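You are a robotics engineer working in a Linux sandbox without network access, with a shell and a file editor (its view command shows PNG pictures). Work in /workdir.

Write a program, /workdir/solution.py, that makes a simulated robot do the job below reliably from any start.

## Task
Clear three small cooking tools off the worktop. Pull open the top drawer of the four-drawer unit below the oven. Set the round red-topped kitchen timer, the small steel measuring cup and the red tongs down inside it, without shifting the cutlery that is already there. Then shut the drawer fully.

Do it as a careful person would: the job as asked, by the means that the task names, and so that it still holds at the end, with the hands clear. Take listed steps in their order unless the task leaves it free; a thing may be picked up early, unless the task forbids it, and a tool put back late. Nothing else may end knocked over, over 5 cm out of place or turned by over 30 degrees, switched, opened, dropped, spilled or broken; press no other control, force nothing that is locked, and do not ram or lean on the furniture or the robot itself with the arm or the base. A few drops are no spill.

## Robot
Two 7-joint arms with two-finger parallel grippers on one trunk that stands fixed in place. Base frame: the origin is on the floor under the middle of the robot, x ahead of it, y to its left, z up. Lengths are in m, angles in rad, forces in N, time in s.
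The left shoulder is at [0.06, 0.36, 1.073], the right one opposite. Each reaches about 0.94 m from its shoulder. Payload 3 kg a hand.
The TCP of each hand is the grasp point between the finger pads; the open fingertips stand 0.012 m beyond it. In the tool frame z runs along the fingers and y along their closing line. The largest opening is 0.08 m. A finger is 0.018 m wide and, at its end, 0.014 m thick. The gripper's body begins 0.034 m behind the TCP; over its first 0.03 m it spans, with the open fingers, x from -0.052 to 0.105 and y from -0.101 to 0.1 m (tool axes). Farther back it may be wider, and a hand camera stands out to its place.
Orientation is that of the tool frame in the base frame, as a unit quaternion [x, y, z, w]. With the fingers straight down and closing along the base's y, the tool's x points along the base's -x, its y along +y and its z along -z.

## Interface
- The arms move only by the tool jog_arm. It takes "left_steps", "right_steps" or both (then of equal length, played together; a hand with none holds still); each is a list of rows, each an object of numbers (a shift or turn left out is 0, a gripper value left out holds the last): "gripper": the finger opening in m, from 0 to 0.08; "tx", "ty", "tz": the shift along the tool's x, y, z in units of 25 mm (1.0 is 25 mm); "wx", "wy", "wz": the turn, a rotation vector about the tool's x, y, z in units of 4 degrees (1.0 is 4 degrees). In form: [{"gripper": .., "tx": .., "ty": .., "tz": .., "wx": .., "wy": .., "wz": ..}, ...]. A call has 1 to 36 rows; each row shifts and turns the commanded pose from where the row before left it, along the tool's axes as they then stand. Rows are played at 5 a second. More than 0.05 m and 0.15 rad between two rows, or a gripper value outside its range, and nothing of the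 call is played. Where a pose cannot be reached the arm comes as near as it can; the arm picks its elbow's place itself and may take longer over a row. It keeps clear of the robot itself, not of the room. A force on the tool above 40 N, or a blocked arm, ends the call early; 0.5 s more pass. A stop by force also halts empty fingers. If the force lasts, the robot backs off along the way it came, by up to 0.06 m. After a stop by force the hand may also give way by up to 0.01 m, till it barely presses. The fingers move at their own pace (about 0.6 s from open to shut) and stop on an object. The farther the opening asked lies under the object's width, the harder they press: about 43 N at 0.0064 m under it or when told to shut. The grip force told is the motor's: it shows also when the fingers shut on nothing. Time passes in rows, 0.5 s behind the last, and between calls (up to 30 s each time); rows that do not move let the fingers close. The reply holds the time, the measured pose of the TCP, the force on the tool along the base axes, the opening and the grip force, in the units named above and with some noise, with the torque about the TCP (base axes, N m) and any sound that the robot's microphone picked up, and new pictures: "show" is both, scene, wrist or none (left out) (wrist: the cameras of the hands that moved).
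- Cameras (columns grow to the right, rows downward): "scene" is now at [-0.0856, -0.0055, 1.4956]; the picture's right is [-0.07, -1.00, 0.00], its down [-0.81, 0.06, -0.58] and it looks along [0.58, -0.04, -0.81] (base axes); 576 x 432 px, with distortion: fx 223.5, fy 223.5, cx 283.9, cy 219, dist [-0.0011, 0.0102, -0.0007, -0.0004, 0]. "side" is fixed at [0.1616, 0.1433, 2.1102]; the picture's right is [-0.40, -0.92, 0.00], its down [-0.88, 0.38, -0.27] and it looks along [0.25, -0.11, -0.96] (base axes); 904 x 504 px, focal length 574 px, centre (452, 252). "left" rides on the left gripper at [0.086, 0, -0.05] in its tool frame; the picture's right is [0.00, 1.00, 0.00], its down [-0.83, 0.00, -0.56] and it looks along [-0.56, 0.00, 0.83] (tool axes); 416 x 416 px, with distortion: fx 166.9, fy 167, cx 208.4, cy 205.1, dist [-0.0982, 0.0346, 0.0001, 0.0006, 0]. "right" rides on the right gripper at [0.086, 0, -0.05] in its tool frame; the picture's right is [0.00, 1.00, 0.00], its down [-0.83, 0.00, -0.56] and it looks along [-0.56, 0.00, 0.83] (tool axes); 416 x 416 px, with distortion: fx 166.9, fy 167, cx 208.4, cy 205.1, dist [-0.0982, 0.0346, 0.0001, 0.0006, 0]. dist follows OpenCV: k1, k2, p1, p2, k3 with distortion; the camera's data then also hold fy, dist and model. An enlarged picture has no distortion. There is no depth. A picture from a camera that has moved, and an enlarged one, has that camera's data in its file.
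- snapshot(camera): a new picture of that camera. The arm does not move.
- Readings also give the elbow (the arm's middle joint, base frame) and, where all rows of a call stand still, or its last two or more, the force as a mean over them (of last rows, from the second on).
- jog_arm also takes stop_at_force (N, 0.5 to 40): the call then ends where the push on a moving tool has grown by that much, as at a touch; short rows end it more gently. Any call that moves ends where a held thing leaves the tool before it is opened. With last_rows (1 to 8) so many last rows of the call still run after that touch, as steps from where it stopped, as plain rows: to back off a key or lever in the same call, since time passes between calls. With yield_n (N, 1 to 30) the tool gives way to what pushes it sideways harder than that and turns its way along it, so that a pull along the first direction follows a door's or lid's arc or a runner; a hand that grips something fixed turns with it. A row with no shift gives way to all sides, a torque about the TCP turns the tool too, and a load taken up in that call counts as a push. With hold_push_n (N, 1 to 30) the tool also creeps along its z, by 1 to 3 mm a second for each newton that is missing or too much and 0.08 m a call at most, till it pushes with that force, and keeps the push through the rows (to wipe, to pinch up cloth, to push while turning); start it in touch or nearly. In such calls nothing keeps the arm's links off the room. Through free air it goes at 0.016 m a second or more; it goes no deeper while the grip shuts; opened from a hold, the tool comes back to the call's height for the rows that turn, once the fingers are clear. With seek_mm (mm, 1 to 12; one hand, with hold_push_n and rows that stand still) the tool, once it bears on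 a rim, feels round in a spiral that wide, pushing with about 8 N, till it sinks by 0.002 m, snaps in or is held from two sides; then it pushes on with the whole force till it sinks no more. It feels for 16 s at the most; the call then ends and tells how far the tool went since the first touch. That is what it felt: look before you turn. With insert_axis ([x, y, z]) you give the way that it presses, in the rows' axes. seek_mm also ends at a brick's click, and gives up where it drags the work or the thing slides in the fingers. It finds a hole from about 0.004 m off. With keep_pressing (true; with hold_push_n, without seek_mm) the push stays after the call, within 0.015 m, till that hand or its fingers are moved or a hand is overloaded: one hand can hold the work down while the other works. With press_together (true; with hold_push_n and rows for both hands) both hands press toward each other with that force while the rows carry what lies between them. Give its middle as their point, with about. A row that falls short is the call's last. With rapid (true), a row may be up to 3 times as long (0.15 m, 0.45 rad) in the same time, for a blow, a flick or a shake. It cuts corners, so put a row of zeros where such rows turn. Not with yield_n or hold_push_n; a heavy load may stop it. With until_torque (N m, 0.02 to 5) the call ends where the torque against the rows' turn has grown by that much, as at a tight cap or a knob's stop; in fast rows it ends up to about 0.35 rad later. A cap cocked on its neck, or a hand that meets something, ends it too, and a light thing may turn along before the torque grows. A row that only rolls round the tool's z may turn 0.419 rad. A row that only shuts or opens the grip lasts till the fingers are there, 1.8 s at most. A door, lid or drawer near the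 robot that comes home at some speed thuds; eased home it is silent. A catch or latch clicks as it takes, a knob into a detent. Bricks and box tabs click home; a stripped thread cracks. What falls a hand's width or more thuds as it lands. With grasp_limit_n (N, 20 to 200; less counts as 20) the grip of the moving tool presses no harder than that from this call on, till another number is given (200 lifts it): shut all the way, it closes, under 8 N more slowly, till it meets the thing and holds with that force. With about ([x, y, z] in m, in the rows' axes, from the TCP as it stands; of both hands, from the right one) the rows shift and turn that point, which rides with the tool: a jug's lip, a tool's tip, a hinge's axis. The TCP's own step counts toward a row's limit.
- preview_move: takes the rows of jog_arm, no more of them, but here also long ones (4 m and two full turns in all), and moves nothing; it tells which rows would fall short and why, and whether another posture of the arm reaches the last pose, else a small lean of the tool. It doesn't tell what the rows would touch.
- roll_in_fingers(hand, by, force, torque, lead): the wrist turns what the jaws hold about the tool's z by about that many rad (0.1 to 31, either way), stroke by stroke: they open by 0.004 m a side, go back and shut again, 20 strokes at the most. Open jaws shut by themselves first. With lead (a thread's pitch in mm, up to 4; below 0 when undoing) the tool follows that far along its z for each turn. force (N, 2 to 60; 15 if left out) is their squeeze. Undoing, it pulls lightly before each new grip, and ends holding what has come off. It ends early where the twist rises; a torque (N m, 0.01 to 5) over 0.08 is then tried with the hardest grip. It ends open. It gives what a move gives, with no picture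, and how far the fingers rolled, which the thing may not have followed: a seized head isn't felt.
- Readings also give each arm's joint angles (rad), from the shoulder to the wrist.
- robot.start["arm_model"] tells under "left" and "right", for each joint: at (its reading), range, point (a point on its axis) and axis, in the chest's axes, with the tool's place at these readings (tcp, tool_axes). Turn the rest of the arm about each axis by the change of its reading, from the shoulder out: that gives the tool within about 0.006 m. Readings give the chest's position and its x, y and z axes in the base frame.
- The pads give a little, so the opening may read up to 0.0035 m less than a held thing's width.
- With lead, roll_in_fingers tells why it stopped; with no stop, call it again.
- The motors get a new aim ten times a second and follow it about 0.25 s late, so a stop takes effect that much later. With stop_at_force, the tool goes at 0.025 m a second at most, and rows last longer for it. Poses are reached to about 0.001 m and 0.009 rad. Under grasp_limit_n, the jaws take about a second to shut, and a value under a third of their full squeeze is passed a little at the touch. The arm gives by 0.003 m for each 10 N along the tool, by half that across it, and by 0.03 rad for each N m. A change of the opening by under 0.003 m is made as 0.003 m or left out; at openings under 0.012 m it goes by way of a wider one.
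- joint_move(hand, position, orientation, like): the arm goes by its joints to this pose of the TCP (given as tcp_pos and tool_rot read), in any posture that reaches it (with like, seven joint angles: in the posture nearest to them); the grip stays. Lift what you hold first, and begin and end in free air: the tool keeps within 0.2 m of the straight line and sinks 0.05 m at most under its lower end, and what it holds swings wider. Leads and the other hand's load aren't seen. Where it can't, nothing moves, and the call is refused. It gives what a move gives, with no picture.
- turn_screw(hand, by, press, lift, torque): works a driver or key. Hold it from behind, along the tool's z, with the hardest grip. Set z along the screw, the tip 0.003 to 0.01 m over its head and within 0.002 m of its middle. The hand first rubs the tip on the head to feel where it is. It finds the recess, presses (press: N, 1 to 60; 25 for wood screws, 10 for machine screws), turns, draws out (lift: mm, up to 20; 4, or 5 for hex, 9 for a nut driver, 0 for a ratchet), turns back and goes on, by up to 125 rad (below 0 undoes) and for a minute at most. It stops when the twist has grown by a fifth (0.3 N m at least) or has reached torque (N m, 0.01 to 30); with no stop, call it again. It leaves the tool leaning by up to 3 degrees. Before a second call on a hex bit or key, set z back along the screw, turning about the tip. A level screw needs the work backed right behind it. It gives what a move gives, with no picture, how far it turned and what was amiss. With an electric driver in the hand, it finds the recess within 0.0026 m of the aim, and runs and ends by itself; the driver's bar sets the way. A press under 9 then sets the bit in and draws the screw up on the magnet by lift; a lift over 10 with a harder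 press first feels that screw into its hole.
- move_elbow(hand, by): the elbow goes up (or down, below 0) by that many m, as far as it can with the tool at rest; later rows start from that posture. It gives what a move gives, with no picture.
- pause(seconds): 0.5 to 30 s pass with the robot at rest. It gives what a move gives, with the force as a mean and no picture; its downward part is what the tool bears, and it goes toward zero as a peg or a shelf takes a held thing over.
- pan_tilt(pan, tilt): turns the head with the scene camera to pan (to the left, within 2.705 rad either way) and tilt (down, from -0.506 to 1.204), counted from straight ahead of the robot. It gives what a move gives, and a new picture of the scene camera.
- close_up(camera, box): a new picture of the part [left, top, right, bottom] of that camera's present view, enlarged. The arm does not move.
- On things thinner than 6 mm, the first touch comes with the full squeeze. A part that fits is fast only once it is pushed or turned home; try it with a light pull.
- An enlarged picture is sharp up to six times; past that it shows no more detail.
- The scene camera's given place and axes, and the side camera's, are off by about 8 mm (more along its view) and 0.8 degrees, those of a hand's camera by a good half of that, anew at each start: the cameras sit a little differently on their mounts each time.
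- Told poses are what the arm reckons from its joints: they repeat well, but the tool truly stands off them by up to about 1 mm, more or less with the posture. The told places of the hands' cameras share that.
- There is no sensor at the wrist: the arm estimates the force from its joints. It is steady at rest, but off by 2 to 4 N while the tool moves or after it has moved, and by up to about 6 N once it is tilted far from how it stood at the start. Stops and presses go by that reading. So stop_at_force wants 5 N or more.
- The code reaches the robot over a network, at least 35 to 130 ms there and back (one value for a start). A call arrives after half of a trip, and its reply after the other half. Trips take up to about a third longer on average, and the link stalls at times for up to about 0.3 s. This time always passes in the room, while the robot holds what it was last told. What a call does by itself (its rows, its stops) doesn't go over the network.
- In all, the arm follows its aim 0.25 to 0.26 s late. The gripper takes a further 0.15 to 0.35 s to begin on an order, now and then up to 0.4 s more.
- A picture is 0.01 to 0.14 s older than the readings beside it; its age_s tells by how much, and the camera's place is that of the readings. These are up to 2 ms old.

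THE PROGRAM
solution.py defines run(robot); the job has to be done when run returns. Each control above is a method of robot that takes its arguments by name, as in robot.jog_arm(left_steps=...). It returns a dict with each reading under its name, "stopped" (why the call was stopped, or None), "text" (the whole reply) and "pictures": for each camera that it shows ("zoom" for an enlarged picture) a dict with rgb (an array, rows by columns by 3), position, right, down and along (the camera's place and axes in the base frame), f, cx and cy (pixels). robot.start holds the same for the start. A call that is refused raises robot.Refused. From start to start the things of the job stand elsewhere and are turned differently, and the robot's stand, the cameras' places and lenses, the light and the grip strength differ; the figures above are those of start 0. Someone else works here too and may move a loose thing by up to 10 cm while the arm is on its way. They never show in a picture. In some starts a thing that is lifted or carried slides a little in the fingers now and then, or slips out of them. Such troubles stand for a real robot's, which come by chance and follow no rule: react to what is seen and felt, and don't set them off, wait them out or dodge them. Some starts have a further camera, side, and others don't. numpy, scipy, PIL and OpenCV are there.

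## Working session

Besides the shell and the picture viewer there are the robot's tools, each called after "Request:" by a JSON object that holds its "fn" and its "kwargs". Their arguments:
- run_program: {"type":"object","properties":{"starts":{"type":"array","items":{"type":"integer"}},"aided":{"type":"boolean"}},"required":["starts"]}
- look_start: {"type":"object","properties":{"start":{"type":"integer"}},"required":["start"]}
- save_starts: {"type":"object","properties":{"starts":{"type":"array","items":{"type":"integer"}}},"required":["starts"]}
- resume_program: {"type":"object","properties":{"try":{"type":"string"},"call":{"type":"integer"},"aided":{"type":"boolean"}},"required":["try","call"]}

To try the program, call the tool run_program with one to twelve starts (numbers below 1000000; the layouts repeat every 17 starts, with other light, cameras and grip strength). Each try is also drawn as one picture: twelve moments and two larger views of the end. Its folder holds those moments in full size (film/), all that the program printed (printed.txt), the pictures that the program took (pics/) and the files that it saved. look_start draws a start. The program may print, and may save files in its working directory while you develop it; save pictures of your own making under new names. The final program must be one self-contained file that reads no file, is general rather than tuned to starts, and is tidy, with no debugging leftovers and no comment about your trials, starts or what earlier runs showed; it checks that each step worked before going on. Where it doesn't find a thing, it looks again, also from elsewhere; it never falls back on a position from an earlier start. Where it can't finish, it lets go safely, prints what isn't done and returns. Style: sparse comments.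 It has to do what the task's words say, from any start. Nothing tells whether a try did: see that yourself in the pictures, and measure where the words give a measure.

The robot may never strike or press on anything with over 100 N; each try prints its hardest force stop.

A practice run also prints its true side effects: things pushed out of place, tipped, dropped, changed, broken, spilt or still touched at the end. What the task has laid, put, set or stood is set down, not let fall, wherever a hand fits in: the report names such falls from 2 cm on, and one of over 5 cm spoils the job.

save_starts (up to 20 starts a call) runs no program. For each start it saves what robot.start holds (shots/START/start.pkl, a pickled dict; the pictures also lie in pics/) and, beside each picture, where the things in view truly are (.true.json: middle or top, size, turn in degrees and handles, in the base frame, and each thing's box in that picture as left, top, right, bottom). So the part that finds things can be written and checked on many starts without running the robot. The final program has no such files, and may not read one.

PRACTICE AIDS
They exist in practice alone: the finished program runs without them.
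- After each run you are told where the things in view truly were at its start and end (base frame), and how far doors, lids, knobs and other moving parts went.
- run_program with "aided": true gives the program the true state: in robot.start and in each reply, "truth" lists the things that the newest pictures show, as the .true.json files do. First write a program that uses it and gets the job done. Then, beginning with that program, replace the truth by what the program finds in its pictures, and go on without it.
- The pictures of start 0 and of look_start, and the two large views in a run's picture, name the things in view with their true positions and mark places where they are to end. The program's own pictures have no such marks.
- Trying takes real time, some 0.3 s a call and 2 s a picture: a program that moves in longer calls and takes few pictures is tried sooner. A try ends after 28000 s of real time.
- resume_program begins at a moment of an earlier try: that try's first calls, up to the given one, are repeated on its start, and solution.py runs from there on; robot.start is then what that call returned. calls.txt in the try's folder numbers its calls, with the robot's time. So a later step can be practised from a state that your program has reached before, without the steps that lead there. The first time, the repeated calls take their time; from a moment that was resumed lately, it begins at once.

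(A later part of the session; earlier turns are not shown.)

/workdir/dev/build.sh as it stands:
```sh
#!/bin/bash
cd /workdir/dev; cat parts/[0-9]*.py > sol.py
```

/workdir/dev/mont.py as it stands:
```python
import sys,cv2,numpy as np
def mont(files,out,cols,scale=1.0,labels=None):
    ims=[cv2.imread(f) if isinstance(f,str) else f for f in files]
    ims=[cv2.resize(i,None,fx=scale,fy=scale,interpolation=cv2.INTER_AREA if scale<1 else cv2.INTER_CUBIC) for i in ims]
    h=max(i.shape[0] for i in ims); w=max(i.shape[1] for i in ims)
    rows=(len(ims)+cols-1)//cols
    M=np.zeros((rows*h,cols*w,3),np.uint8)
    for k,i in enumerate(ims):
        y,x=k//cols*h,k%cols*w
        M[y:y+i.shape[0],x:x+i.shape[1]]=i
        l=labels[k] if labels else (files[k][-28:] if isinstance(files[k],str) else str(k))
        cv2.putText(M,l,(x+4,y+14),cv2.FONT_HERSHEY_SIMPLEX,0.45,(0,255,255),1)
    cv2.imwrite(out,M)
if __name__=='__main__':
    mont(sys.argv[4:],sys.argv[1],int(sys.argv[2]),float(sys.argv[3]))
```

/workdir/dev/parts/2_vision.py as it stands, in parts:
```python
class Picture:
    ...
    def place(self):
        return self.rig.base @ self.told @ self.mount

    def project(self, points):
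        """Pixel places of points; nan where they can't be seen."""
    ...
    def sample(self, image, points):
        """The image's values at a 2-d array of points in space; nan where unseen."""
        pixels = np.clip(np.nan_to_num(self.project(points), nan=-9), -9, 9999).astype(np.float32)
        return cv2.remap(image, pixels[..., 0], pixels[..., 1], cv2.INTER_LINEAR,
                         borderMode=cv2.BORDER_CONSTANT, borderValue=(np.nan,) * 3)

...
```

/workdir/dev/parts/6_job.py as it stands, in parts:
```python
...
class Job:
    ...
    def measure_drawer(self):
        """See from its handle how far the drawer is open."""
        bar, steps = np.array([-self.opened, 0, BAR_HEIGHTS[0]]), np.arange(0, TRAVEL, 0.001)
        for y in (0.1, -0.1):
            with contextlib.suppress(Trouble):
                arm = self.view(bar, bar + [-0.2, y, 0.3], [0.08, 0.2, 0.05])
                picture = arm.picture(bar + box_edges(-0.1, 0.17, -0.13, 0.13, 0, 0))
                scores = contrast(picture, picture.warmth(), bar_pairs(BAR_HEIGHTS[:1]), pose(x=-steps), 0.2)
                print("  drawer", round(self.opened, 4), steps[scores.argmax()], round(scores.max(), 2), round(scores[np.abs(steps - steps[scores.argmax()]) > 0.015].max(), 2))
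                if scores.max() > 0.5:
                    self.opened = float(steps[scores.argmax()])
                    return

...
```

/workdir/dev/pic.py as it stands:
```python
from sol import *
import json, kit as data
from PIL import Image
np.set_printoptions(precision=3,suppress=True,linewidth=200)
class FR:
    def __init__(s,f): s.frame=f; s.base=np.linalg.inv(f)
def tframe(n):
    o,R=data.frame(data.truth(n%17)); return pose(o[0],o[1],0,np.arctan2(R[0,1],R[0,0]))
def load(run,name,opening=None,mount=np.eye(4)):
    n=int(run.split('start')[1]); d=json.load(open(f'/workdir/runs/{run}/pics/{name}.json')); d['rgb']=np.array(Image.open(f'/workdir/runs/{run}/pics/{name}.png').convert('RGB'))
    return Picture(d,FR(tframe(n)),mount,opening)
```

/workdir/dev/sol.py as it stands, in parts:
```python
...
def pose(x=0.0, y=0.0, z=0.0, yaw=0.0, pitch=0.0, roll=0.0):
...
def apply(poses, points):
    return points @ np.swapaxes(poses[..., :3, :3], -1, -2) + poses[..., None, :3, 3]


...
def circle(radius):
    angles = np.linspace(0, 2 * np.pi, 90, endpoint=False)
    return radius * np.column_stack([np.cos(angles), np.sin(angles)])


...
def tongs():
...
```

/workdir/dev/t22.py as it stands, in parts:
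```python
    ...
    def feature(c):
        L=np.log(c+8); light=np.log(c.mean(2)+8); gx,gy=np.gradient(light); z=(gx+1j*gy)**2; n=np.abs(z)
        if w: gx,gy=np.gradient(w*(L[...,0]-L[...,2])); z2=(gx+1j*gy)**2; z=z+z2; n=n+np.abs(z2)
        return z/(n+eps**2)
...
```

Request:
{"fn": "run_program", "kwargs": {"starts": [102,41,110,108,81,103], "aided": true}}

```text
start 102: the program ran to its end; ended at 136 s after 78 calls; force stops 0; side effects: none; picture: runs/031_start102/film.png
truly, at the start (base frame, m): top drawer middle [0.862, -0.215, 0.779], slid to 0.0 (shut 0.0, open 0.475); kitchen timer middle [0.652, -0.01, 0.927], turned 155.0 degrees; measuring cup middle [0.697, 0.371, 0.936], turned -166.0 degrees; tongs middle [0.843, -0.012, 0.925], turned -14.0 degrees; pot holder middle [0.735, -0.335, 0.916]; dial middle [0.652, -0.01, 0.958], turned to 0.0 degrees (shut 0.0, open 355.0)
truly, at the end (base frame, m): top drawer middle [0.862, -0.215, 0.779], slid to -0.0 (shut 0.0, open 0.475); kitchen timer middle [0.652, -0.01, 0.927], turned 155.0 degrees; measuring cup middle [0.697, 0.371, 0.936], turned -166.0 degrees; tongs middle [0.843, -0.012, 0.925], turned -14.0 degrees
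truly, parts that move: top drawer slides from 0 (shut) to 475 (open) mm: 0 at the start, 0 to 166.3 on the way, -0 at the end; dial turns from 0 (shut) to 355 (open) degrees: 0 at the start, 0 to 0 on the way, 0 at the end; second drawer slides from 0 (shut) to 475 (open) mm: 0 at the start, 0 to 0 on the way, 0 at the end; third drawer slides from 0 (shut) to 475 (open) mm: 0 at the start, 0 to 0 on the way, 0 at the end
Not done: the timer not seen in the drawer, the measuring cup not seen in the drawer, the tongs not seen in the drawer.

start 41: the program ran to its end; ended at 178 s after 92 calls; force stops 0; side effects: none; picture: runs/031_start41/film.png
truly, at the start (base frame, m): top drawer middle [0.973, 0.174, 0.779], slid to 0.0 (shut 0.0, open 0.475); kitchen timer middle [0.644, 0.351, 0.927], turned -105.0 degrees; measuring cup middle [0.414, 0.538, 0.936], turned 45.0 degrees; tongs middle [0.753, 0.274, 0.925], turned 29.0 degrees; dial middle [0.644, 0.351, 0.958], turned to 0.0 degrees (shut 0.0, open 355.0)
truly, at the end (base frame, m): top drawer middle [0.973, 0.174, 0.779], slid to 0.0 (shut 0.0, open 0.475); kitchen timer middle [0.644, 0.351, 0.927], turned -105.0 degrees; measuring cup middle [0.414, 0.538, 0.936], turned 45.0 degrees; tongs middle [0.753, 0.274, 0.925], turned 29.0 degrees; dial middle [0.644, 0.351, 0.958], turned to 0.0 degrees (shut 0.0, open 355.0)
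truly, parts that move: top drawer slides from 0 (shut) to 475 (open) mm: 0 at the start, 0 to 169.5 on the way, 0 at the end; dial turns from 0 (shut) to 355 (open) degrees: 0 at the start, 0 to 0 on the way, 0 at the end; second drawer slides from 0 (shut) to 475 (open) mm: 0 at the start, 0 to 0 on the way, 0 at the end; third drawer slides from 0 (shut) to 475 (open) mm: 0 at the start, 0 to 0 on the way, 0 at the end
Not done: the timer not seen in the drawer, the measuring cup not seen in the drawer, the tongs not seen in the drawer.

start 110: the program ran to its end; ended at 128 s after 73 calls; force stops 0; side effects: none; picture: runs/031_start110/film.png
truly, at the start (base frame, m): top drawer middle [0.903, 0.316, 0.779], slid to 0.0 (shut 0.0, open 0.475); kitchen timer middle [0.742, 0.49, 0.927], turned -38.0 degrees; measuring cup middle [0.372, 0.761, 0.936], turned -146.0 degrees; tongs middle [0.533, 0.6, 0.925], turned 51.0 degrees; dial middle [0.742, 0.49, 0.958], turned to 0.0 degrees (shut 0.0, open 355.0)
truly, at the end (base frame, m): top drawer middle [0.903, 0.316, 0.779], slid to 0.0 (shut 0.0, open 0.475); kitchen timer middle [0.742, 0.49, 0.927], turned -38.0 degrees; measuring cup middle [0.372, 0.761, 0.936], turned -146.0 degrees; tongs middle [0.533, 0.6, 0.925], turned 51.0 degrees
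truly, parts that move: top drawer slides from 0 (shut) to 475 (open) mm: 0 at the start, 0 to 165.8 on the way, 0 at the end; dial turns from 0 (shut) to 355 (open) degrees: 0 at the start, 0 to 0 on the way, 0 at the end; second drawer slides from 0 (shut) to 475 (open) mm: 0 at the start, 0 to 0 on the way, 0 at the end; third drawer slides from 0 (shut) to 475 (open) mm: 0 at the start, 0 to 0 on the way, 0 at the end
Not done: the timer not seen in the drawer, the measuring cup not seen in the drawer, the tongs not seen in the drawer.

start 108: the program ran to its end; ended at 134 s after 77 calls; force stops 0; side effects: none; picture: runs/031_start108/film.png
truly, at the start (base frame, m): top drawer middle [0.761, 0.316, 0.779], slid to 0.0 (shut 0.0, open 0.475); kitchen timer middle [0.465, 0.474, 0.927], turned -48.0 degrees; measuring cup middle [0.247, 0.688, 0.936], turned -13.0 degrees; tongs middle [0.523, 0.53, 0.925], turned -45.0 degrees; dial middle [0.465, 0.474, 0.958], turned to 0.0 degrees (shut 0.0, open 355.0); pot holder middle [0.757, 0.141, 0.916]
truly, at the end (base frame, m): top drawer middle [0.761, 0.316, 0.779], slid to 0.0 (shut 0.0, open 0.475); kitchen timer middle [0.465, 0.474, 0.927], turned -48.0 degrees; measuring cup middle [0.247, 0.688, 0.936], turned -13.0 degrees; tongs middle [0.523, 0.53, 0.925], turned -45.0 degrees; dial middle [0.465, 0.474, 0.958], turned to 0.0 degrees (shut 0.0, open 355.0)
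truly, parts that move: top drawer slides from 0 (shut) to 475 (open) mm: 0 at the start, 0 to 164.3 on the way, 0 at the end; dial turns from 0 (shut) to 355 (open) degrees: 0 at the start, 0 to 0 on the way, 0 at the end; second drawer slides from 0 (shut) to 475 (open) mm: 0 at the start, 0 to 0 on the way, 0 at the end; third drawer slides from 0 (shut) to 475 (open) mm: 0 at the start, 0 to 0 on the way, 0 at the end; oven door turns from 0 (shut) to 88 (open) degrees: 0 at the start, 0 to 0 on the way, 0 at the end
Not done: the timer not seen in the drawer, the measuring cup not seen in the drawer, the tongs not seen in the drawer.

start 81: the program ran to its end; ended at 163 s after 93 calls; force stops 0; side effects: none; picture: runs/031_start81/film.png
truly, at the start (base frame, m): top drawer middle [1.012, -0.265, 0.779], slid to 0.0 (shut 0.0, open 0.475); kitchen timer middle [0.96, 0.156, 0.927], turned -165.0 degrees; measuring cup middle [0.935, 0.431, 0.936], turned -82.0 degrees; tongs middle [0.887, -0.05, 0.925], turned 10.0 degrees; dial middle [0.96, 0.156, 0.958], turned to 0.0 degrees (shut 0.0, open 355.0)
truly, at the end (base frame, m): top drawer middle [1.012, -0.265, 0.779], slid to 0.0 (shut 0.0, open 0.475); kitchen timer middle [0.96, 0.156, 0.927], turned -165.0 degrees; measuring cup middle [0.935, 0.431, 0.936], turned -82.0 degrees; tongs middle [0.887, -0.05, 0.925], turned 10.0 degrees
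truly, parts that move: top drawer slides from 0 (shut) to 475 (open) mm: 0 at the start, 0 to 167.1 on the way, 0 at the end; dial turns from 0 (shut) to 355 (open) degrees: 0 at the start, 0 to 0 on the way, 0 at the end; second drawer slides from 0 (shut) to 475 (open) mm: 0 at the start, 0 to 0 on the way, 0 at the end; third drawer slides from 0 (shut) to 475 (open) mm: 0 at the start, 0 to 0 on the way, 0 at the end
Not done: the timer not seen in the drawer, the measuring cup not seen in the drawer, the tongs not seen in the drawer.

start 103: the program ran to its end; ended at 171 s after 94 calls; force stops 0; side effects: none; picture: runs/031_start103/film.png
truly, at the start (base frame, m): top drawer middle [1.044, 0.104, 0.779], slid to 0.0 (shut 0.0, open 0.475); kitchen timer middle [0.555, 0.383, 0.927], turned 74.0 degrees; measuring cup middle [0.459, 0.585, 0.936], turned 83.0 degrees; tongs middle [0.768, 0.179, 0.925], turned -115.0 degrees; dial middle [0.555, 0.383, 0.958], turned to 0.0 degrees (shut 0.0, open 355.0)
truly, at the end (base frame, m): top drawer middle [1.044, 0.104, 0.779], slid to -0.0 (shut 0.0, open 0.475); kitchen timer middle [0.555, 0.383, 0.927], turned 74.0 degrees; measuring cup middle [0.459, 0.585, 0.936], turned 83.0 degrees; tongs middle [0.768, 0.179, 0.925], turned -115.0 degrees; dial middle [0.555, 0.383, 0.958], turned to 0.0 degrees (shut 0.0, open 355.0)
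truly, parts that move: top drawer slides from 0 (shut) to 475 (open) mm: 0 at the start, 0 to 167.3 on the way, -0 at the end; dial turns from 0 (shut) to 355 (open) degrees: 0 at the start, 0 to 0 on the way, 0 at the end; second drawer slides from 0 (shut) to 475 (open) mm: 0 at the start, 0 to 0 on the way, 0 at the end; third drawer slides from 0 (shut) to 475 (open) mm: 0 at the start, 0 to 0 on the way, 0 at the end
Not done: the timer not seen in the drawer, the measuring cup not seen in the drawer, the tongs not seen in the drawer.
```

```bash
cd /workdir/runs; for d in 031*; do echo $d; grep -E "drawer [0-9]|slid|STOP|SOUND|frame err|CRASH" $d/log.txt | cut -c1-130; done; grep FORCE 031_start102/log.txt | head -12;  grep FORCE 031_start103/log.txt | head -12
```

```text
031_start102
 37.5 #23   drawer 0.0 0.003 0.96 0.67
 71.0 #39   slid left 0.1675 0.0117
 82.1 #48   drawer 0.1675 0.17 0.94 0.44
 97.2 #55   slid left 0.0713 0.0117
106.3 #63   drawer 0.0713 0.07200000000000001 0.88 0.53
123.4 #71   slid left -0.0006 0.0117
136.4 #78   frame error [-1.176 -0.353] 0.05
031_start103
 33.0 #22   drawer 0.0 0.004 0.95 0.69
 71.2 #40   slid right 0.1694 0.0118
 90.0 #52   drawer 0.1694 0.171 0.91 0.39
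114.8 #63   slid right 0.0722 0.0117
132.0 #74   drawer 0.0722 0.073 0.9 0.51
157.5 #86   slid right 0.0022 0.0117
170.7 #94   frame error [ 0.263 -1.098] 0.10
031_start108
 39.8 #25   drawer 0.0 0.004 0.95 0.64
 71.6 #39   slid left 0.167 0.0118
 82.7 #47   drawer 0.167 0.168 0.89 0.38
 97.5 #54   slid left 0.0724 0.0116
107.0 #63   drawer 0.0724 0.07100000000000001 0.8 0.49
122.4 #70   slid left 0.0025 0.0116
133.8 #77   frame error [-0.581 -6.385] -0.06
031_start110
 32.6 #22   drawer 0.0 0.003 0.94 0.62
 65.1 #36   slid left 0.1674 0.0117
 75.7 #44   drawer 0.1674 0.17 0.88 0.41
 91.0 #51   slid left 0.0733 0.0117
 99.5 #59   drawer 0.0733 0.076 0.85 0.47
116.3 #67   slid left 0.0009 0.0117
127.7 #73   frame error [-1.839  0.921] 0.07
031_start41
 33.5 #22   drawer 0.0 0.002 0.96 0.62
 73.7 #40   slid right 0.1689 0.0119
 93.9 #52   drawer 0.1689 0.171 0.93 0.47
118.5 #62   slid right 0.0718 0.0116
137.8 #74   drawer 0.0718 0.075 0.92 0.55
164.8 #85   slid right -0.0009 0.0119
177.9 #92   frame error [-1.831  0.565] -0.20
031_start81
 31.8 #22   drawer 0.0 0.003 0.98 0.7
 69.4 #40   slid right 0.1686 0.0119
 86.4 #52   drawer 0.1686 0.17 0.94 0.43
108.7 #63   slid right 0.0713 0.0119
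124.9 #74   drawer 0.0713 0.07200000000000001 0.93 0.45
151.4 #87   slid right 0.0012 0.0119
162.9 #93   frame error [ 0.065 -0.7  ] 0.02
 48.4 #29   FORCE left [-49.9  -0.2 804.1] 0.0409 0.0 [-1.898  3.102 -1.6  ]
 51.0 #30   FORCE left [ -1.5  -0.2 797.9] 0.0409 0.1 [-0.899  1.601 -0.9  ]
 52.1 #31   FORCE left [ -1.9   0.  797. ] 0.0117 22.2 [-2.399  1.202 -1.1  ]
 53.1 #32   FORCE left [ -1.7  -0.1 798.3] 0.0297 0.0 [-0.298  2.5   -0.3  ]
 54.5 #33   FORCE left [ 14.6   0.  794.2] 0.0297 0.2 [-0.199  1.8   -0.5  ]
 55.6 #34   FORCE left [ 14.5   0.  794.3] 0.0 17.2 [ 0.101  1.8   -0.3  ]
 61.6 #35   FORCE left [-35.1   0.3 795.4] 0.0 17.6 [ 5.502  1.996 -2.5  ]
 63.2 #36   FORCE left [-35.3  -0.1 795.5] 0.03 0.1 [ 0.401  1.6   -1.3  ]
 64.3 #37   FORCE left [-49.2  -1.  797.6] 0.03 0.0 [ 1.902  2.298 -1.3  ]
 65.5 #38   FORCE left [-49.2  -0.8 796.8] 0.0117 21.9 [ 0.802  1.999 -2.1  ]
 71.0 #39   FORCE left [-168.7   -0.7  796.9] 0.0117 22.2 [ 4.101  1.797 -0.4  ]
 71.8 #40   FORCE left [-168.8   -0.7  796.9] 0.0117 21.9 [ 4.101  1.797 -0.6  ]
 48.6 #30   FORCE right [-49.639  28.85  796.5  ] 0.041 0.1 [1.348 2.473 1.7  ]
 51.2 #31   FORCE right [ -0.424  28.567 797.2  ] 0.041 0.1 [1.064 2.049 2.2  ]
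 52.4 #32   FORCE right [  0.071  29.486 796.7  ] 0.0118 34.9 [1.134 1.837 2.   ]
 53.6 #33   FORCE right [  0.     29.416 797.9  ] 0.0298 0.1 [0.85  0.989 1.8  ]
 55.0 #34   FORCE right [ 17.183  28.921 795.8  ] 0.0298 0.1 [0.638 1.06  1.1  ]
 56.2 #35   FORCE right [ 17.112  28.85  795.9  ] 0.0 26.8 [0.567 0.989 1.1  ]
 62.2 #36   FORCE right [-34.648  28.709 797.1  ] 0.0 26.6 [5.164 1.052 1.6  ]
 63.4 #37   FORCE right [-36.911  29.274 796.   ] 0.03 0.0 [0.993 1.695 1.2  ]
 64.6 #38   FORCE right [-48.79   29.416 795.9  ] 0.03 0.1 [1.204 1.2   0.9  ]
 65.8 #39   FORCE right [-48.649  29.133 796.6  ] 0.0118 34.7 [1.273 0.281 2.2  ]
 71.2 #40   FORCE right [-169.14    29.133  796.7  ] 0.0118 34.9 [5.092 0.699 1.9  ]
 72.0 #41   FORCE right [-169.14    29.133  796.7  ] 0.0118 35.2 [4.668 0.841 2.   ]
```

```bash
cd /workdir/dev; sed -i 's/if scores.max() > 0.5:/if scores.max() > 0.75:/' parts/6_job.py; ./build.sh; cat > t30.py <<'EOF'
from pic import *
from mont import mont
import time,sys
def fit(self, pictures, centre, random):
    marks = np.pad(np.vstack([self.marked, self.plain]) - [self.balance, 0], ((0, 0), (0, 1)), constant_values=self.plane)
    weights = np.repeat([1 / len(self.marked), -1 / len(self.plain)], [len(self.marked), len(self.plain)])
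    images = [self.feature(cv2.GaussianBlur(p.rgb, (0, 0), 0.6)).astype(np.float32) for p in pictures]
    ranges = np.array([0.1, 0.1, 0.07, np.pi, 0.7, 0.3])
    guesses = [*centre, 0, 0, 0] + random.uniform(-1, 1, (20000, 6)) * ranges
    for blur in np.geomspace(10, 0.5, 12):
        points = apply(pose(*guesses.T), marks)
        scores = np.min([np.nan_to_num(p.sample(cv2.GaussianBlur(image, (0, 0), blur), points)) @ weights
                          for p, image in zip(pictures, images)], 0)
        best = guesses[np.argsort(-scores)[:100]]
        guesses = np.vstack([best, np.repeat(best, 40, 0) + random.normal(0, blur, (4000, 6)) * [1e-3,1e-3,1e-3,0.01,0.01,0.03]])
    return pose(*best[0]) @ pose(-self.balance), scores.max(), best[0]
if __name__=='__main__':
  run='026_start112'; T=tongs()
  names=['232','250','254','271','278','246']
  P={n:load(run,n+'_zoom',0.08) for n in names}
  for n in names: print(n,P[n].place[:3,3],P[n].focal)
  ims=[];L=[]
  for pair in (('250','254'),('250','278'),('232','254'),('278','254'),('250','254','278','232')):
    for seed in (0,1):
      t=time.time(); pl,s,b=fit(T,[P[n] for n in pair],np.array([-0.05,0.15,0.83]),np.random.default_rng(seed))
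      print(pair,b[:3],np.degrees(b[3:]),round(s,2),'hinge',pl[:3,3],'%.1f'%(time.time()-t),flush=True)
  for n in names:
    im=P[n].rgb[...,::-1].astype(np.uint8).copy()
    for q in P[n].project(apply(pl,np.pad(T.marked[::3],((0,0),(0,1)),constant_values=T.plane))):
        if np.isfinite(q).all(): cv2.circle(im,(int(q[0]),int(q[1])),1,(0,255,0),-1)
    ims.append(im);L.append(n)
  mont(ims,'m1.png',3,1.0,L)
EOF
timeout 550 python3 t30.py
```

```text
232 [-0.134  0.079  1.1  ] [244.6 244.6]
250 [-0.184  0.122  1.098] [156.6 156.6]
254 [-0.184 -0.12   1.1  ] [157.4 157.4]
271 [-0.174  0.119  1.134] [259.8 259.8]
278 [-0.133  0.074  1.099] [180.2 180.2]
246 [0.119 0.058 1.268] [156.6 156.6]
('250', '254') [-0.1    0.085  0.882] [-127.475   11.028  -21.748] 0.37 hinge [-0.022  0.187  0.907] 25.2
('250', '254') [-0.099  0.085  0.884] [-128.142    8.734  -19.619] 0.36 hinge [-0.02   0.186  0.904] 28.8
('250', '278') [-0.069  0.14   0.857] [-128.959   37.551   -3.181] 0.81 hinge [-0.004  0.22   0.936] 24.5
('250', '278') [-0.07   0.139  0.856] [-129.011   37.418   -3.569] 0.81 hinge [-0.005  0.219  0.935] 24.4
('232', '254') [-0.003  0.227  0.843] [55.209 25.433  2.033] 0.39 hinge [-0.07   0.131  0.899] 30.4
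('232', '254') [-0.015  0.198  0.855] [ 56.157  17.662 -27.065] 0.39 hinge [-0.084  0.095  0.894] 31.3
('278', '254') [-0.053  0.157  0.847] [-127.624   10.864   -2.733] 0.49 hinge [0.025 0.259 0.871] 30.7
('278', '254') [-0.059  0.15   0.859] [-126.742  -12.985  -10.335] 0.42 hinge [0.017 0.251 0.83 ] 28.3
('250', '254', '278', '232') [-0.001  0.205  0.887] [ 54.37    4.663 -42.88 ] 0.21 hinge [-0.076  0.1    0.897] 49.1
('250', '254', '278', '232') [-0.007  0.211  0.859] [ 56.708  15.892 -28.615] 0.17 hinge [-0.075  0.106  0.895] 41.5
```

View /workdir/dev/m1.png

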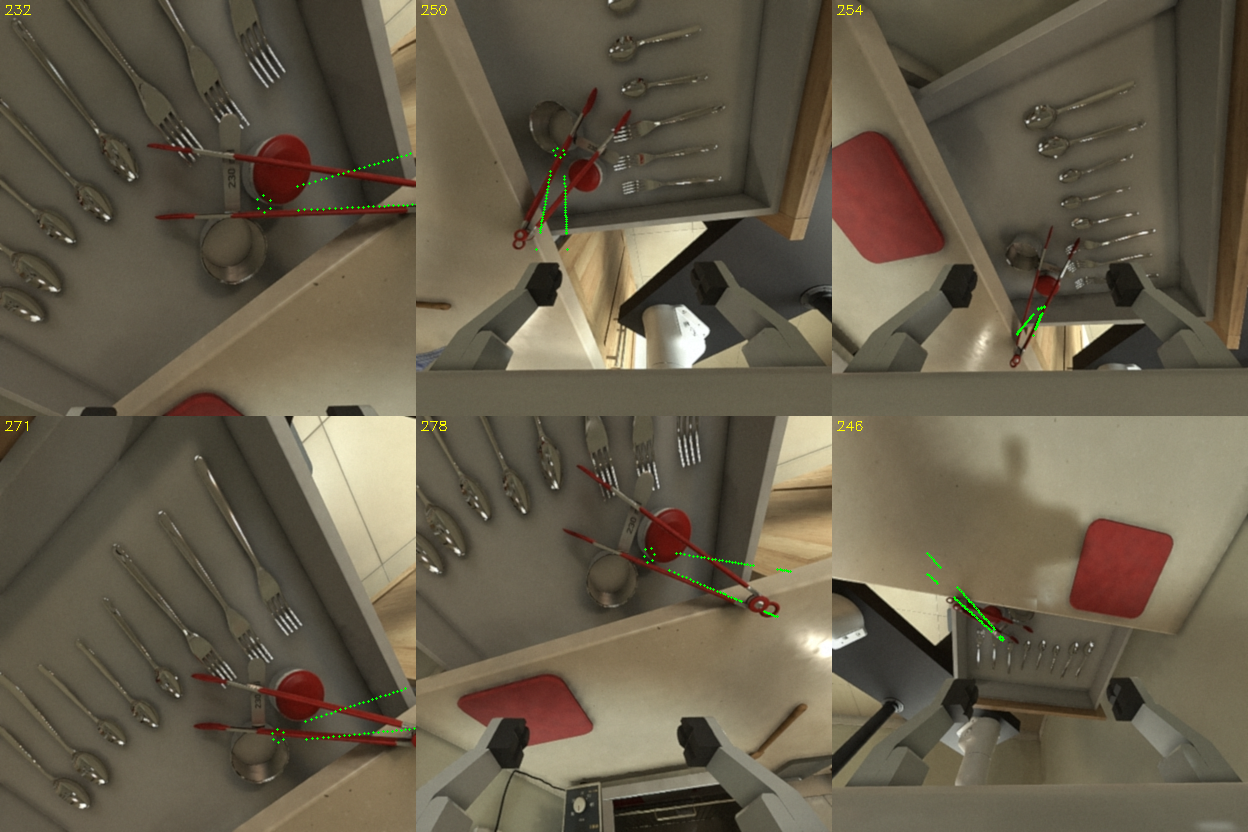

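```bash
cd /workdir/dev; wc -l parts/*.py; cat parts/1_geometry.py parts/2_vision.py
```

```text
  175 parts/1_geometry.py
  154 parts/2_vision.py
  259 parts/3_arm.py
  217 parts/4_things.py
  201 parts/5_plan.py
  473 parts/6_job.py
 1479 total
"""Put the kitchen timer, the measuring cup and the tongs into the top drawer and shut it.

Places are given in the kitchen frame, which is found from pictures: its origin is on the floor
under the middle of the shut drawer's handle, x runs into the counter, y to the left and z up.
"""
import contextlib
import itertools
from dataclasses import dataclass

import cv2
import numpy as np
from scipy.spatial.transform import Rotation

# Sizes of the furniture; the drawer's x values hold for the shut drawer.
TOP, UNDER, EDGE = 0.91, 0.87, 0.004
BAR_HEIGHTS, BAR_HALF = (0.797, 0.655, 0.512, 0.410), 0.099
FACE, PANEL_BACK, PANEL_HALF, PANEL_FOOT, PANEL_TOP = 0.038, 0.058, 0.297, 0.727, 0.868
FLOOR, RIM, INNER_FRONT, INNER_BACK, INNER_HALF = 0.76, 0.837, 0.073, 0.552, 0.254
CATCH, AJAR, TRAVEL = 0.024, 0.17, 0.475
CUTLERY_TOP = FLOOR + 0.022
PIXEL = 0.0015  # of pictures laid flat


class Trouble(Exception):
    """A step did not work."""


class Refusal(Trouble):
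    """The robot refused a call, so nothing moved."""


class Moved(Trouble):
    """A thing is not where it was."""


def pose(x=0.0, y=0.0, z=0.0, yaw=0.0, pitch=0.0, roll=0.0):
    values = np.stack(np.broadcast_arrays(x, y, z, yaw, pitch, roll), -1).astype(float)
    flat = values.reshape(-1, 6)
    out = np.tile(np.eye(4), (len(flat), 1, 1))
    out[:, :3, :3] = Rotation.from_euler("ZYX", flat[:, 3:]).as_matrix()
    out[:, :3, 3] = flat[:, :3]
    return out.reshape(values.shape[:-1] + (4, 4))


def tool(x, y, z, heading, lean=0.0, roll=0.0):
    """Fingers down, camera looking along the heading; a lean swings the fingers that way."""
    return pose(x, y, z, heading, -np.asarray(lean), roll) @ np.diag([-1.0, 1.0, -1.0, 1.0])


def shifted(poses, x=0.0, y=0.0, z=0.0):
    out = np.array(poses)
    out[..., :3, 3] += np.stack(np.broadcast_arrays(x, y, z), -1)
    return out


def backed(poses, by):
    return poses @ pose(z=-by)


def apply(poses, points):
    return points @ np.swapaxes(poses[..., :3, :3], -1, -2) + poses[..., None, :3, 3]


def heading(poses):
    return np.arctan2(-poses[..., 0, 1], poses[..., 1, 1])


def turn_between(a, b):
    return Rotation.from_matrix(a[:3, :3].T @ b[:3, :3]).as_rotvec()


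def distance(a, b):
    return np.linalg.norm(a[..., :3, 3] - b[..., :3, 3], axis=-1)


def grid(*axes):
    return np.stack(np.meshgrid(*axes, indexing="ij")).reshape(len(axes), -1)


def spread(half, step):
    count = round(half / step)
    return np.arange(-count, count + 1) * step


def between(waypoints, step, turn):
    """The poses after the first waypoint, along straight lines through the others."""
    out = []
    for a, b in zip(waypoints, waypoints[1:]):
        spin = turn_between(a, b)
        count = int(np.ceil(max(distance(a, b) / step, np.linalg.norm(spin) / turn, 1)))
        for share in np.arange(1, count + 1) / count:
            at = a + (b - a) * share
            at[:3, :3] = a[:3, :3] @ Rotation.from_rotvec(spin * share).as_matrix()
            out.append(at)
    return np.array(out)


# A solid is a row (x0, x1, y0, y1, z0, z1, r): an upright box whose outline is widened by r.
def box(x0, x1, y0, y1, z0, z1, r=0.0):
    return np.array([[x0, x1, y0, y1, z0, z1, r]])


def gap(points, solids, radii=0.0, wide=0.0, tall=0.0):
    """The least distance from each set of points to the solids, below 0 inside. With radii the
    points are balls; with wide and tall, upright cylinders of that radius and half height."""
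    least = np.full(points.shape[:-2], 1.0)
    x, y, z = np.moveaxis(points, -1, 0).astype(np.float32, order="C")
    for x0, x1, y0, y1, z0, z1, r in np.asarray(solids, np.float32):
        flat = outside(np.maximum(x0 - x, x - x1), np.maximum(y0 - y, y - y1)) - r
        full = outside(flat - wide, np.maximum(z0 - z, z - z1) - tall)
        least = np.minimum(least, (full - radii).min(-1))
    return least


def outside(a, b):
    return np.sqrt(np.maximum(a, 0) ** 2 + np.maximum(b, 0) ** 2) + np.minimum(np.maximum(a, b), 0)


WORKTOP = box(EDGE, 0.8, -0.4, 2.5, UNDER, TOP)
SURROUNDINGS = np.vstack([
    box(-2.0, 1.0, -1.0, -0.33, 0.0, 2.5),               # wall
    box(FACE, 0.8, 0.27, 2.5, 0.0, UNDER),               # cupboards
    box(-0.01, 0.8, 0.6, 2.5, 0.0, UNDER),               # their handles
    box(FACE, 0.8, -0.4, 0.3, 0.0, PANEL_FOOT),          # lower drawers
    box(-0.008, 0.8, -0.11, 0.11, 0.0, 0.663),           # their handles
    box(0.44, 0.9, -0.22, 0.3, TOP, 1.28),               # oven
    box(0.35, 0.9, 0.55, 2.5, TOP, 1.0),                 # things along the back of the worktop
    box(0.32, 0.9, 0.92, 2.5, TOP, 1.1),
])
ROBOT_TABLE = box(-0.19, 0.16, -0.49, 0.49, 0.69, 0.74)  # base frame
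ROBOT_COLUMNS = np.vstack([box(0.06, 0.06, y, y, 0.74, 1.14, 0.085) for y in (-0.36, 0.36)])


def drawer_solids(opened):
    front, back = INNER_FRONT - opened, INNER_BACK - opened
    return np.vstack([
        box(FACE - opened, PANEL_BACK - opened, -PANEL_HALF, PANEL_HALF, PANEL_FOOT, PANEL_TOP),
        box(PANEL_BACK - opened, front, -0.27, 0.27, PANEL_FOOT, RIM),
        box(front, back, INNER_HALF, 0.272, PANEL_FOOT, RIM),
        box(front, back, -0.272, -INNER_HALF, PANEL_FOOT, RIM),
        box(back, back + 0.1, -0.27, 0.27, PANEL_FOOT, RIM),
    ])


def bar_solid(opened):
    return box(-opened, -opened, -BAR_HALF, BAR_HALF, BAR_HEIGHTS[0] - 0.007, BAR_HEIGHTS[0] + 0.007, 0.007)


def box_edges(x0, x1, y0, y1, z0, z1, step=0.018):
    axes = [np.linspace(a, b, int(np.ceil((b - a) / step)) + 1) for a, b in ((x0, x1), (y0, y1), (z0, z1))]
    points = grid(*axes).T
    on_face = np.isclose(points, [x0, y0, z0]) | np.isclose(points, [x1, y1, z1])
    return points[on_face.sum(1) >= 2]


PALM = np.vstack([
    box_edges(-0.026, 0.026, -0.101, 0.101, -0.15, -0.034),
    box_edges(-0.053, 0.04, -0.055, 0.055, -0.15, -0.034),
    box_edges(0.06, 0.105, -0.022, 0.022, -0.085, -0.034),
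])
FINGER = np.vstack([box_edges(-0.009, 0.009, 0.0, 0.014, -0.006, 0.012, 0.009),
                    box_edges(-0.01, 0.01, 0.003, 0.027, -0.034, -0.02)])


def finger_points(width):
    one = FINGER + np.multiply.outer(np.asarray(width), [[0.0, 0.5, 0.0]])
    return np.concatenate([one, one * [1, -1, 1]], -2)


def hand_points(poses, width):
    return np.concatenate([apply(poses, PALM), apply(poses, finger_points(width))], -2)


def hand_gap(poses, width, solids):
    return gap(hand_points(poses, width), solids)


class Picture:
    """A camera's picture. mount corrects the camera's told pose, in the camera's own axes;
    with the gripper's opening given, what its palm and fingers hide counts as unseen."""

    def __init__(self, data, rig, mount=np.eye(4), opening=None):
        self.rig, self.mount, self.opening = rig, mount, opening
        self.rgb = np.asarray(data["rgb"], np.float32)
        self.told = pose(*data["position"])
        self.told[:3, :3] = np.array([data["right"], data["down"], data["along"]]).T
        self.focal = np.array([data["f"], data.get("fy", data["f"])])
        self.centre = np.array([data["cx"], data["cy"]])
        self.dist = data.get("dist", np.zeros(5))

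    @property
    def place(self):
        return self.rig.base @ self.told @ self.mount

    def project(self, points):
        """Pixel places of points; nan where they can't be seen."""
        local = apply(np.linalg.inv(self.place), points)
        x, y = (local[..., i] / np.maximum(local[..., 2], 1e-3) for i in (0, 1))
        k1, k2, p1, p2, k3 = self.dist
        r2 = x * x + y * y
        gain = 1 + r2 * (k1 + r2 * (k2 + r2 * k3))
        bent = np.stack([x * gain + 2 * p1 * x * y + p2 * (r2 + 2 * x * x),
                         y * gain + 2 * p2 * x * y + p1 * (r2 + 2 * y * y)], -1)
        unseen = (local[..., 2] < 0.02) | (r2 > 9)
        if self.opening is not None:
            unseen |= (y > 0.78) | ((y > 0.25) & (np.abs(x) > 5 * self.opening - 0.08))
        return np.where(unseen[..., None], np.nan, bent * self.focal + self.centre)

    def sample(self, image, points):
        """The image's values at a 2-d array of points in space; nan where unseen."""
        pixels = np.clip(np.nan_to_num(self.project(points), nan=-9), -9, 9999).astype(np.float32)
        return cv2.remap(image, pixels[..., 0], pixels[..., 1], cv2.INTER_LINEAR,
                         borderMode=cv2.BORDER_CONSTANT, borderValue=(np.nan,) * 3)

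    def warmth(self):
        """High on wood and low on steel and stone; a colour cast only adds a constant."""
        soft = cv2.GaussianBlur(self.rgb, (0, 0), 0.7) + 8
        return np.log(soft[..., 0] / soft[..., 2])

    def brightness(self):
        return np.log(cv2.GaussianBlur(self.rgb.mean(2), (0, 0), 0.7) + 8)

    def colours(self, points):
        """The colours at a 2-d array of points; nan where unseen, seen at a low angle or hidden by the worktop."""
        colours = self.sample(cv2.GaussianBlur(self.rgb, (0, 0), 0.6), points)
        x, z, eye = points[..., 0], points[..., 2], self.place[:3, 3]
        colours[eye[2] - z < 0.55 * np.hypot(eye[0] - x, eye[1] - points[..., 1])] = np.nan
        for level in (UNDER, TOP):
            colours[(z < UNDER) & (x + (eye[0] - x) * (level - z) / (eye[2] - z) > EDGE - 0.006)] = np.nan
        return colours

    def flat(self, xs, ys, z):
        """The picture laid on a level plane, rows by x and columns by y."""
        return self.colours(np.stack(np.broadcast_arrays(xs[:, None], ys, z), -1))


def contrast(picture, image, pairs, poses, cap):
    """For each pose of a model, how much higher the image is at the first point of its pairs."""
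    scores = []
    for some in np.array_split(poses, len(poses) // 1000 + 1):
        values = picture.sample(image, apply(some, pairs.reshape(-1, 3)))
        scores.append(np.nan_to_num(np.tanh((values[:, 0::2] - values[:, 1::2]) / cap)).mean(1))
    return np.concatenate(scores)


def edge_pairs(ys, offsets):
    """Points on the wood just under the worktop's front edge, and on that edge."""
    return np.array([[[EDGE - d, y, UNDER - d], [EDGE + d, y, UNDER + d]] for y in ys for d in offsets])


def bar_pairs(heights=BAR_HEIGHTS):
    """Points on the wood round the handles, and on the handles."""
    pairs = []
    for z in heights:
        for y, side in itertools.product(np.linspace(-0.09, 0.09, 9), (-1, 1)):
            pairs.append([[side * 0.01, y, z + side * 0.01], [0, y, z]])
        for d, side in itertools.product((0.004, 0.008, 0.014, 0.022), (-1, 1)):
            pairs.append([[0, side * (BAR_HALF + d), z], [0, side * (BAR_HALF - d), z]])
    return np.array(pairs)


def bar_end_pairs():
    """Points just beyond the ends of the two upper handles, and just on them."""
    return np.array([[[0, side * (BAR_HALF + d), z + up], [0, side * (BAR_HALF - d), z + up]]
                     for z in BAR_HEIGHTS[:2] for side in (-1, 1) for up in (-0.002, 0.002)
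                     for d in (0.0015, 0.003, 0.006, 0.012, 0.02)])


def nudges(x, y, degrees, count):
    x, y, turn = grid(*(np.linspace(-half, half, count) for half in (x, y, np.radians(degrees))))
    return pose(x, y, 0, turn)


def find_counter(picture):
    """Poses on the likeliest lines for the worktop's front edge, with x into the counter."""
    turns, ranges = grid(np.radians(spread(100, 2)), np.arange(0.25, 1.05, 0.01))
    poses = pose(yaw=turns) @ pose(x=ranges)
    scores = contrast(picture, picture.warmth(), edge_pairs(spread(1.2, 0.04), (0.008, 0.02)), poses, 0.3)
    lines = []
    for _ in range(3):
        best = scores.argmax()
        lines.append(poses[best])
        scores[np.hypot(ranges - ranges[best], 0.5 * (turns - turns[best])) < 0.12] = -1
    return lines


def find_unit(picture, guesses):
    """The drawer unit's pose among or near the guesses, and how well its four handles show."""
    image, best = picture.warmth(), None
    for _ in range(2):
        poses = guesses if best is None else best @ nudges(0.012, 0.018, 1.5, 13)
        bars = contrast(picture, image, bar_pairs(), poses, 0.2)
        scores = bars + 0.3 * contrast(picture, image, edge_pairs(spread(0.3, 0.02), (0.006, 0.012)), poses, 0.3)
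        best = poses[scores.argmax()]
    return best, bars[scores.argmax()]


def refine_unit(pictures, pairs, x, y, degrees):
    """The correction to the kitchen frame that fits the pairs best, and the contrast reached."""
    best = np.eye(4)
    for scale in (1.0, 0.25, 0.06):
        poses = best @ np.unique(nudges(x * scale, y * scale, degrees * scale, 15), axis=0)
        scores = np.mean([contrast(p, p.warmth(), pairs, poses, 0.3) for p in pictures], 0)
        best = poses[scores.argmax()]
    return best, scores.max()


CAMERA = pose(0.086, 0.0, -0.05, np.pi / 2, 0.0, np.radians(-34.2))  # a hand's camera in the tool frame
SIGHT = np.array([-0.29, 0.0, 0.957])  # the middle of what it sees past the fingers
PAD_OUTLINE = np.array([[0.009, 0.041, 0.012], [0.009, 0.0495, 0.012], [0.009, 0.0495, -0.0025],
                        [-0.009, 0.0495, -0.0025], [-0.009, 0.041, -0.0025]])


def find_mount(pictures):
    """How a hand's camera sits off its told place, from where the open pads show."""
    pairs = []
    for side in (-1, 1):
        corners = apply(np.linalg.inv(CAMERA), PAD_OUTLINE * [1, side, 1])
        for a, b in zip(corners, corners[1:]):
            out = side * np.cross(b, a) / np.linalg.norm(np.cross(a, b))
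            for point, d in itertools.product(np.linspace(a, b, 8)[1:-1], (0.0005, 0.001)):
                pairs.append([point + d * out, point - d * out])
    best = np.eye(4)
    for half, step, rolls in ((0.012, 0.001, [0]), (0.0015, 0.00025, np.radians(spread(0.8, 0.2)))):
        mounts = best @ pose(*grid(spread(half, step), spread(half, step), spread(2 * half, 2 * step), rolls))
        scores = np.mean([contrast(p, p.brightness(), np.array(pairs), p.place @ np.linalg.inv(mounts), 0.5)
                          for p in pictures], 0)
        best = mounts[scores.argmax()]
    return best, scores.max()
```

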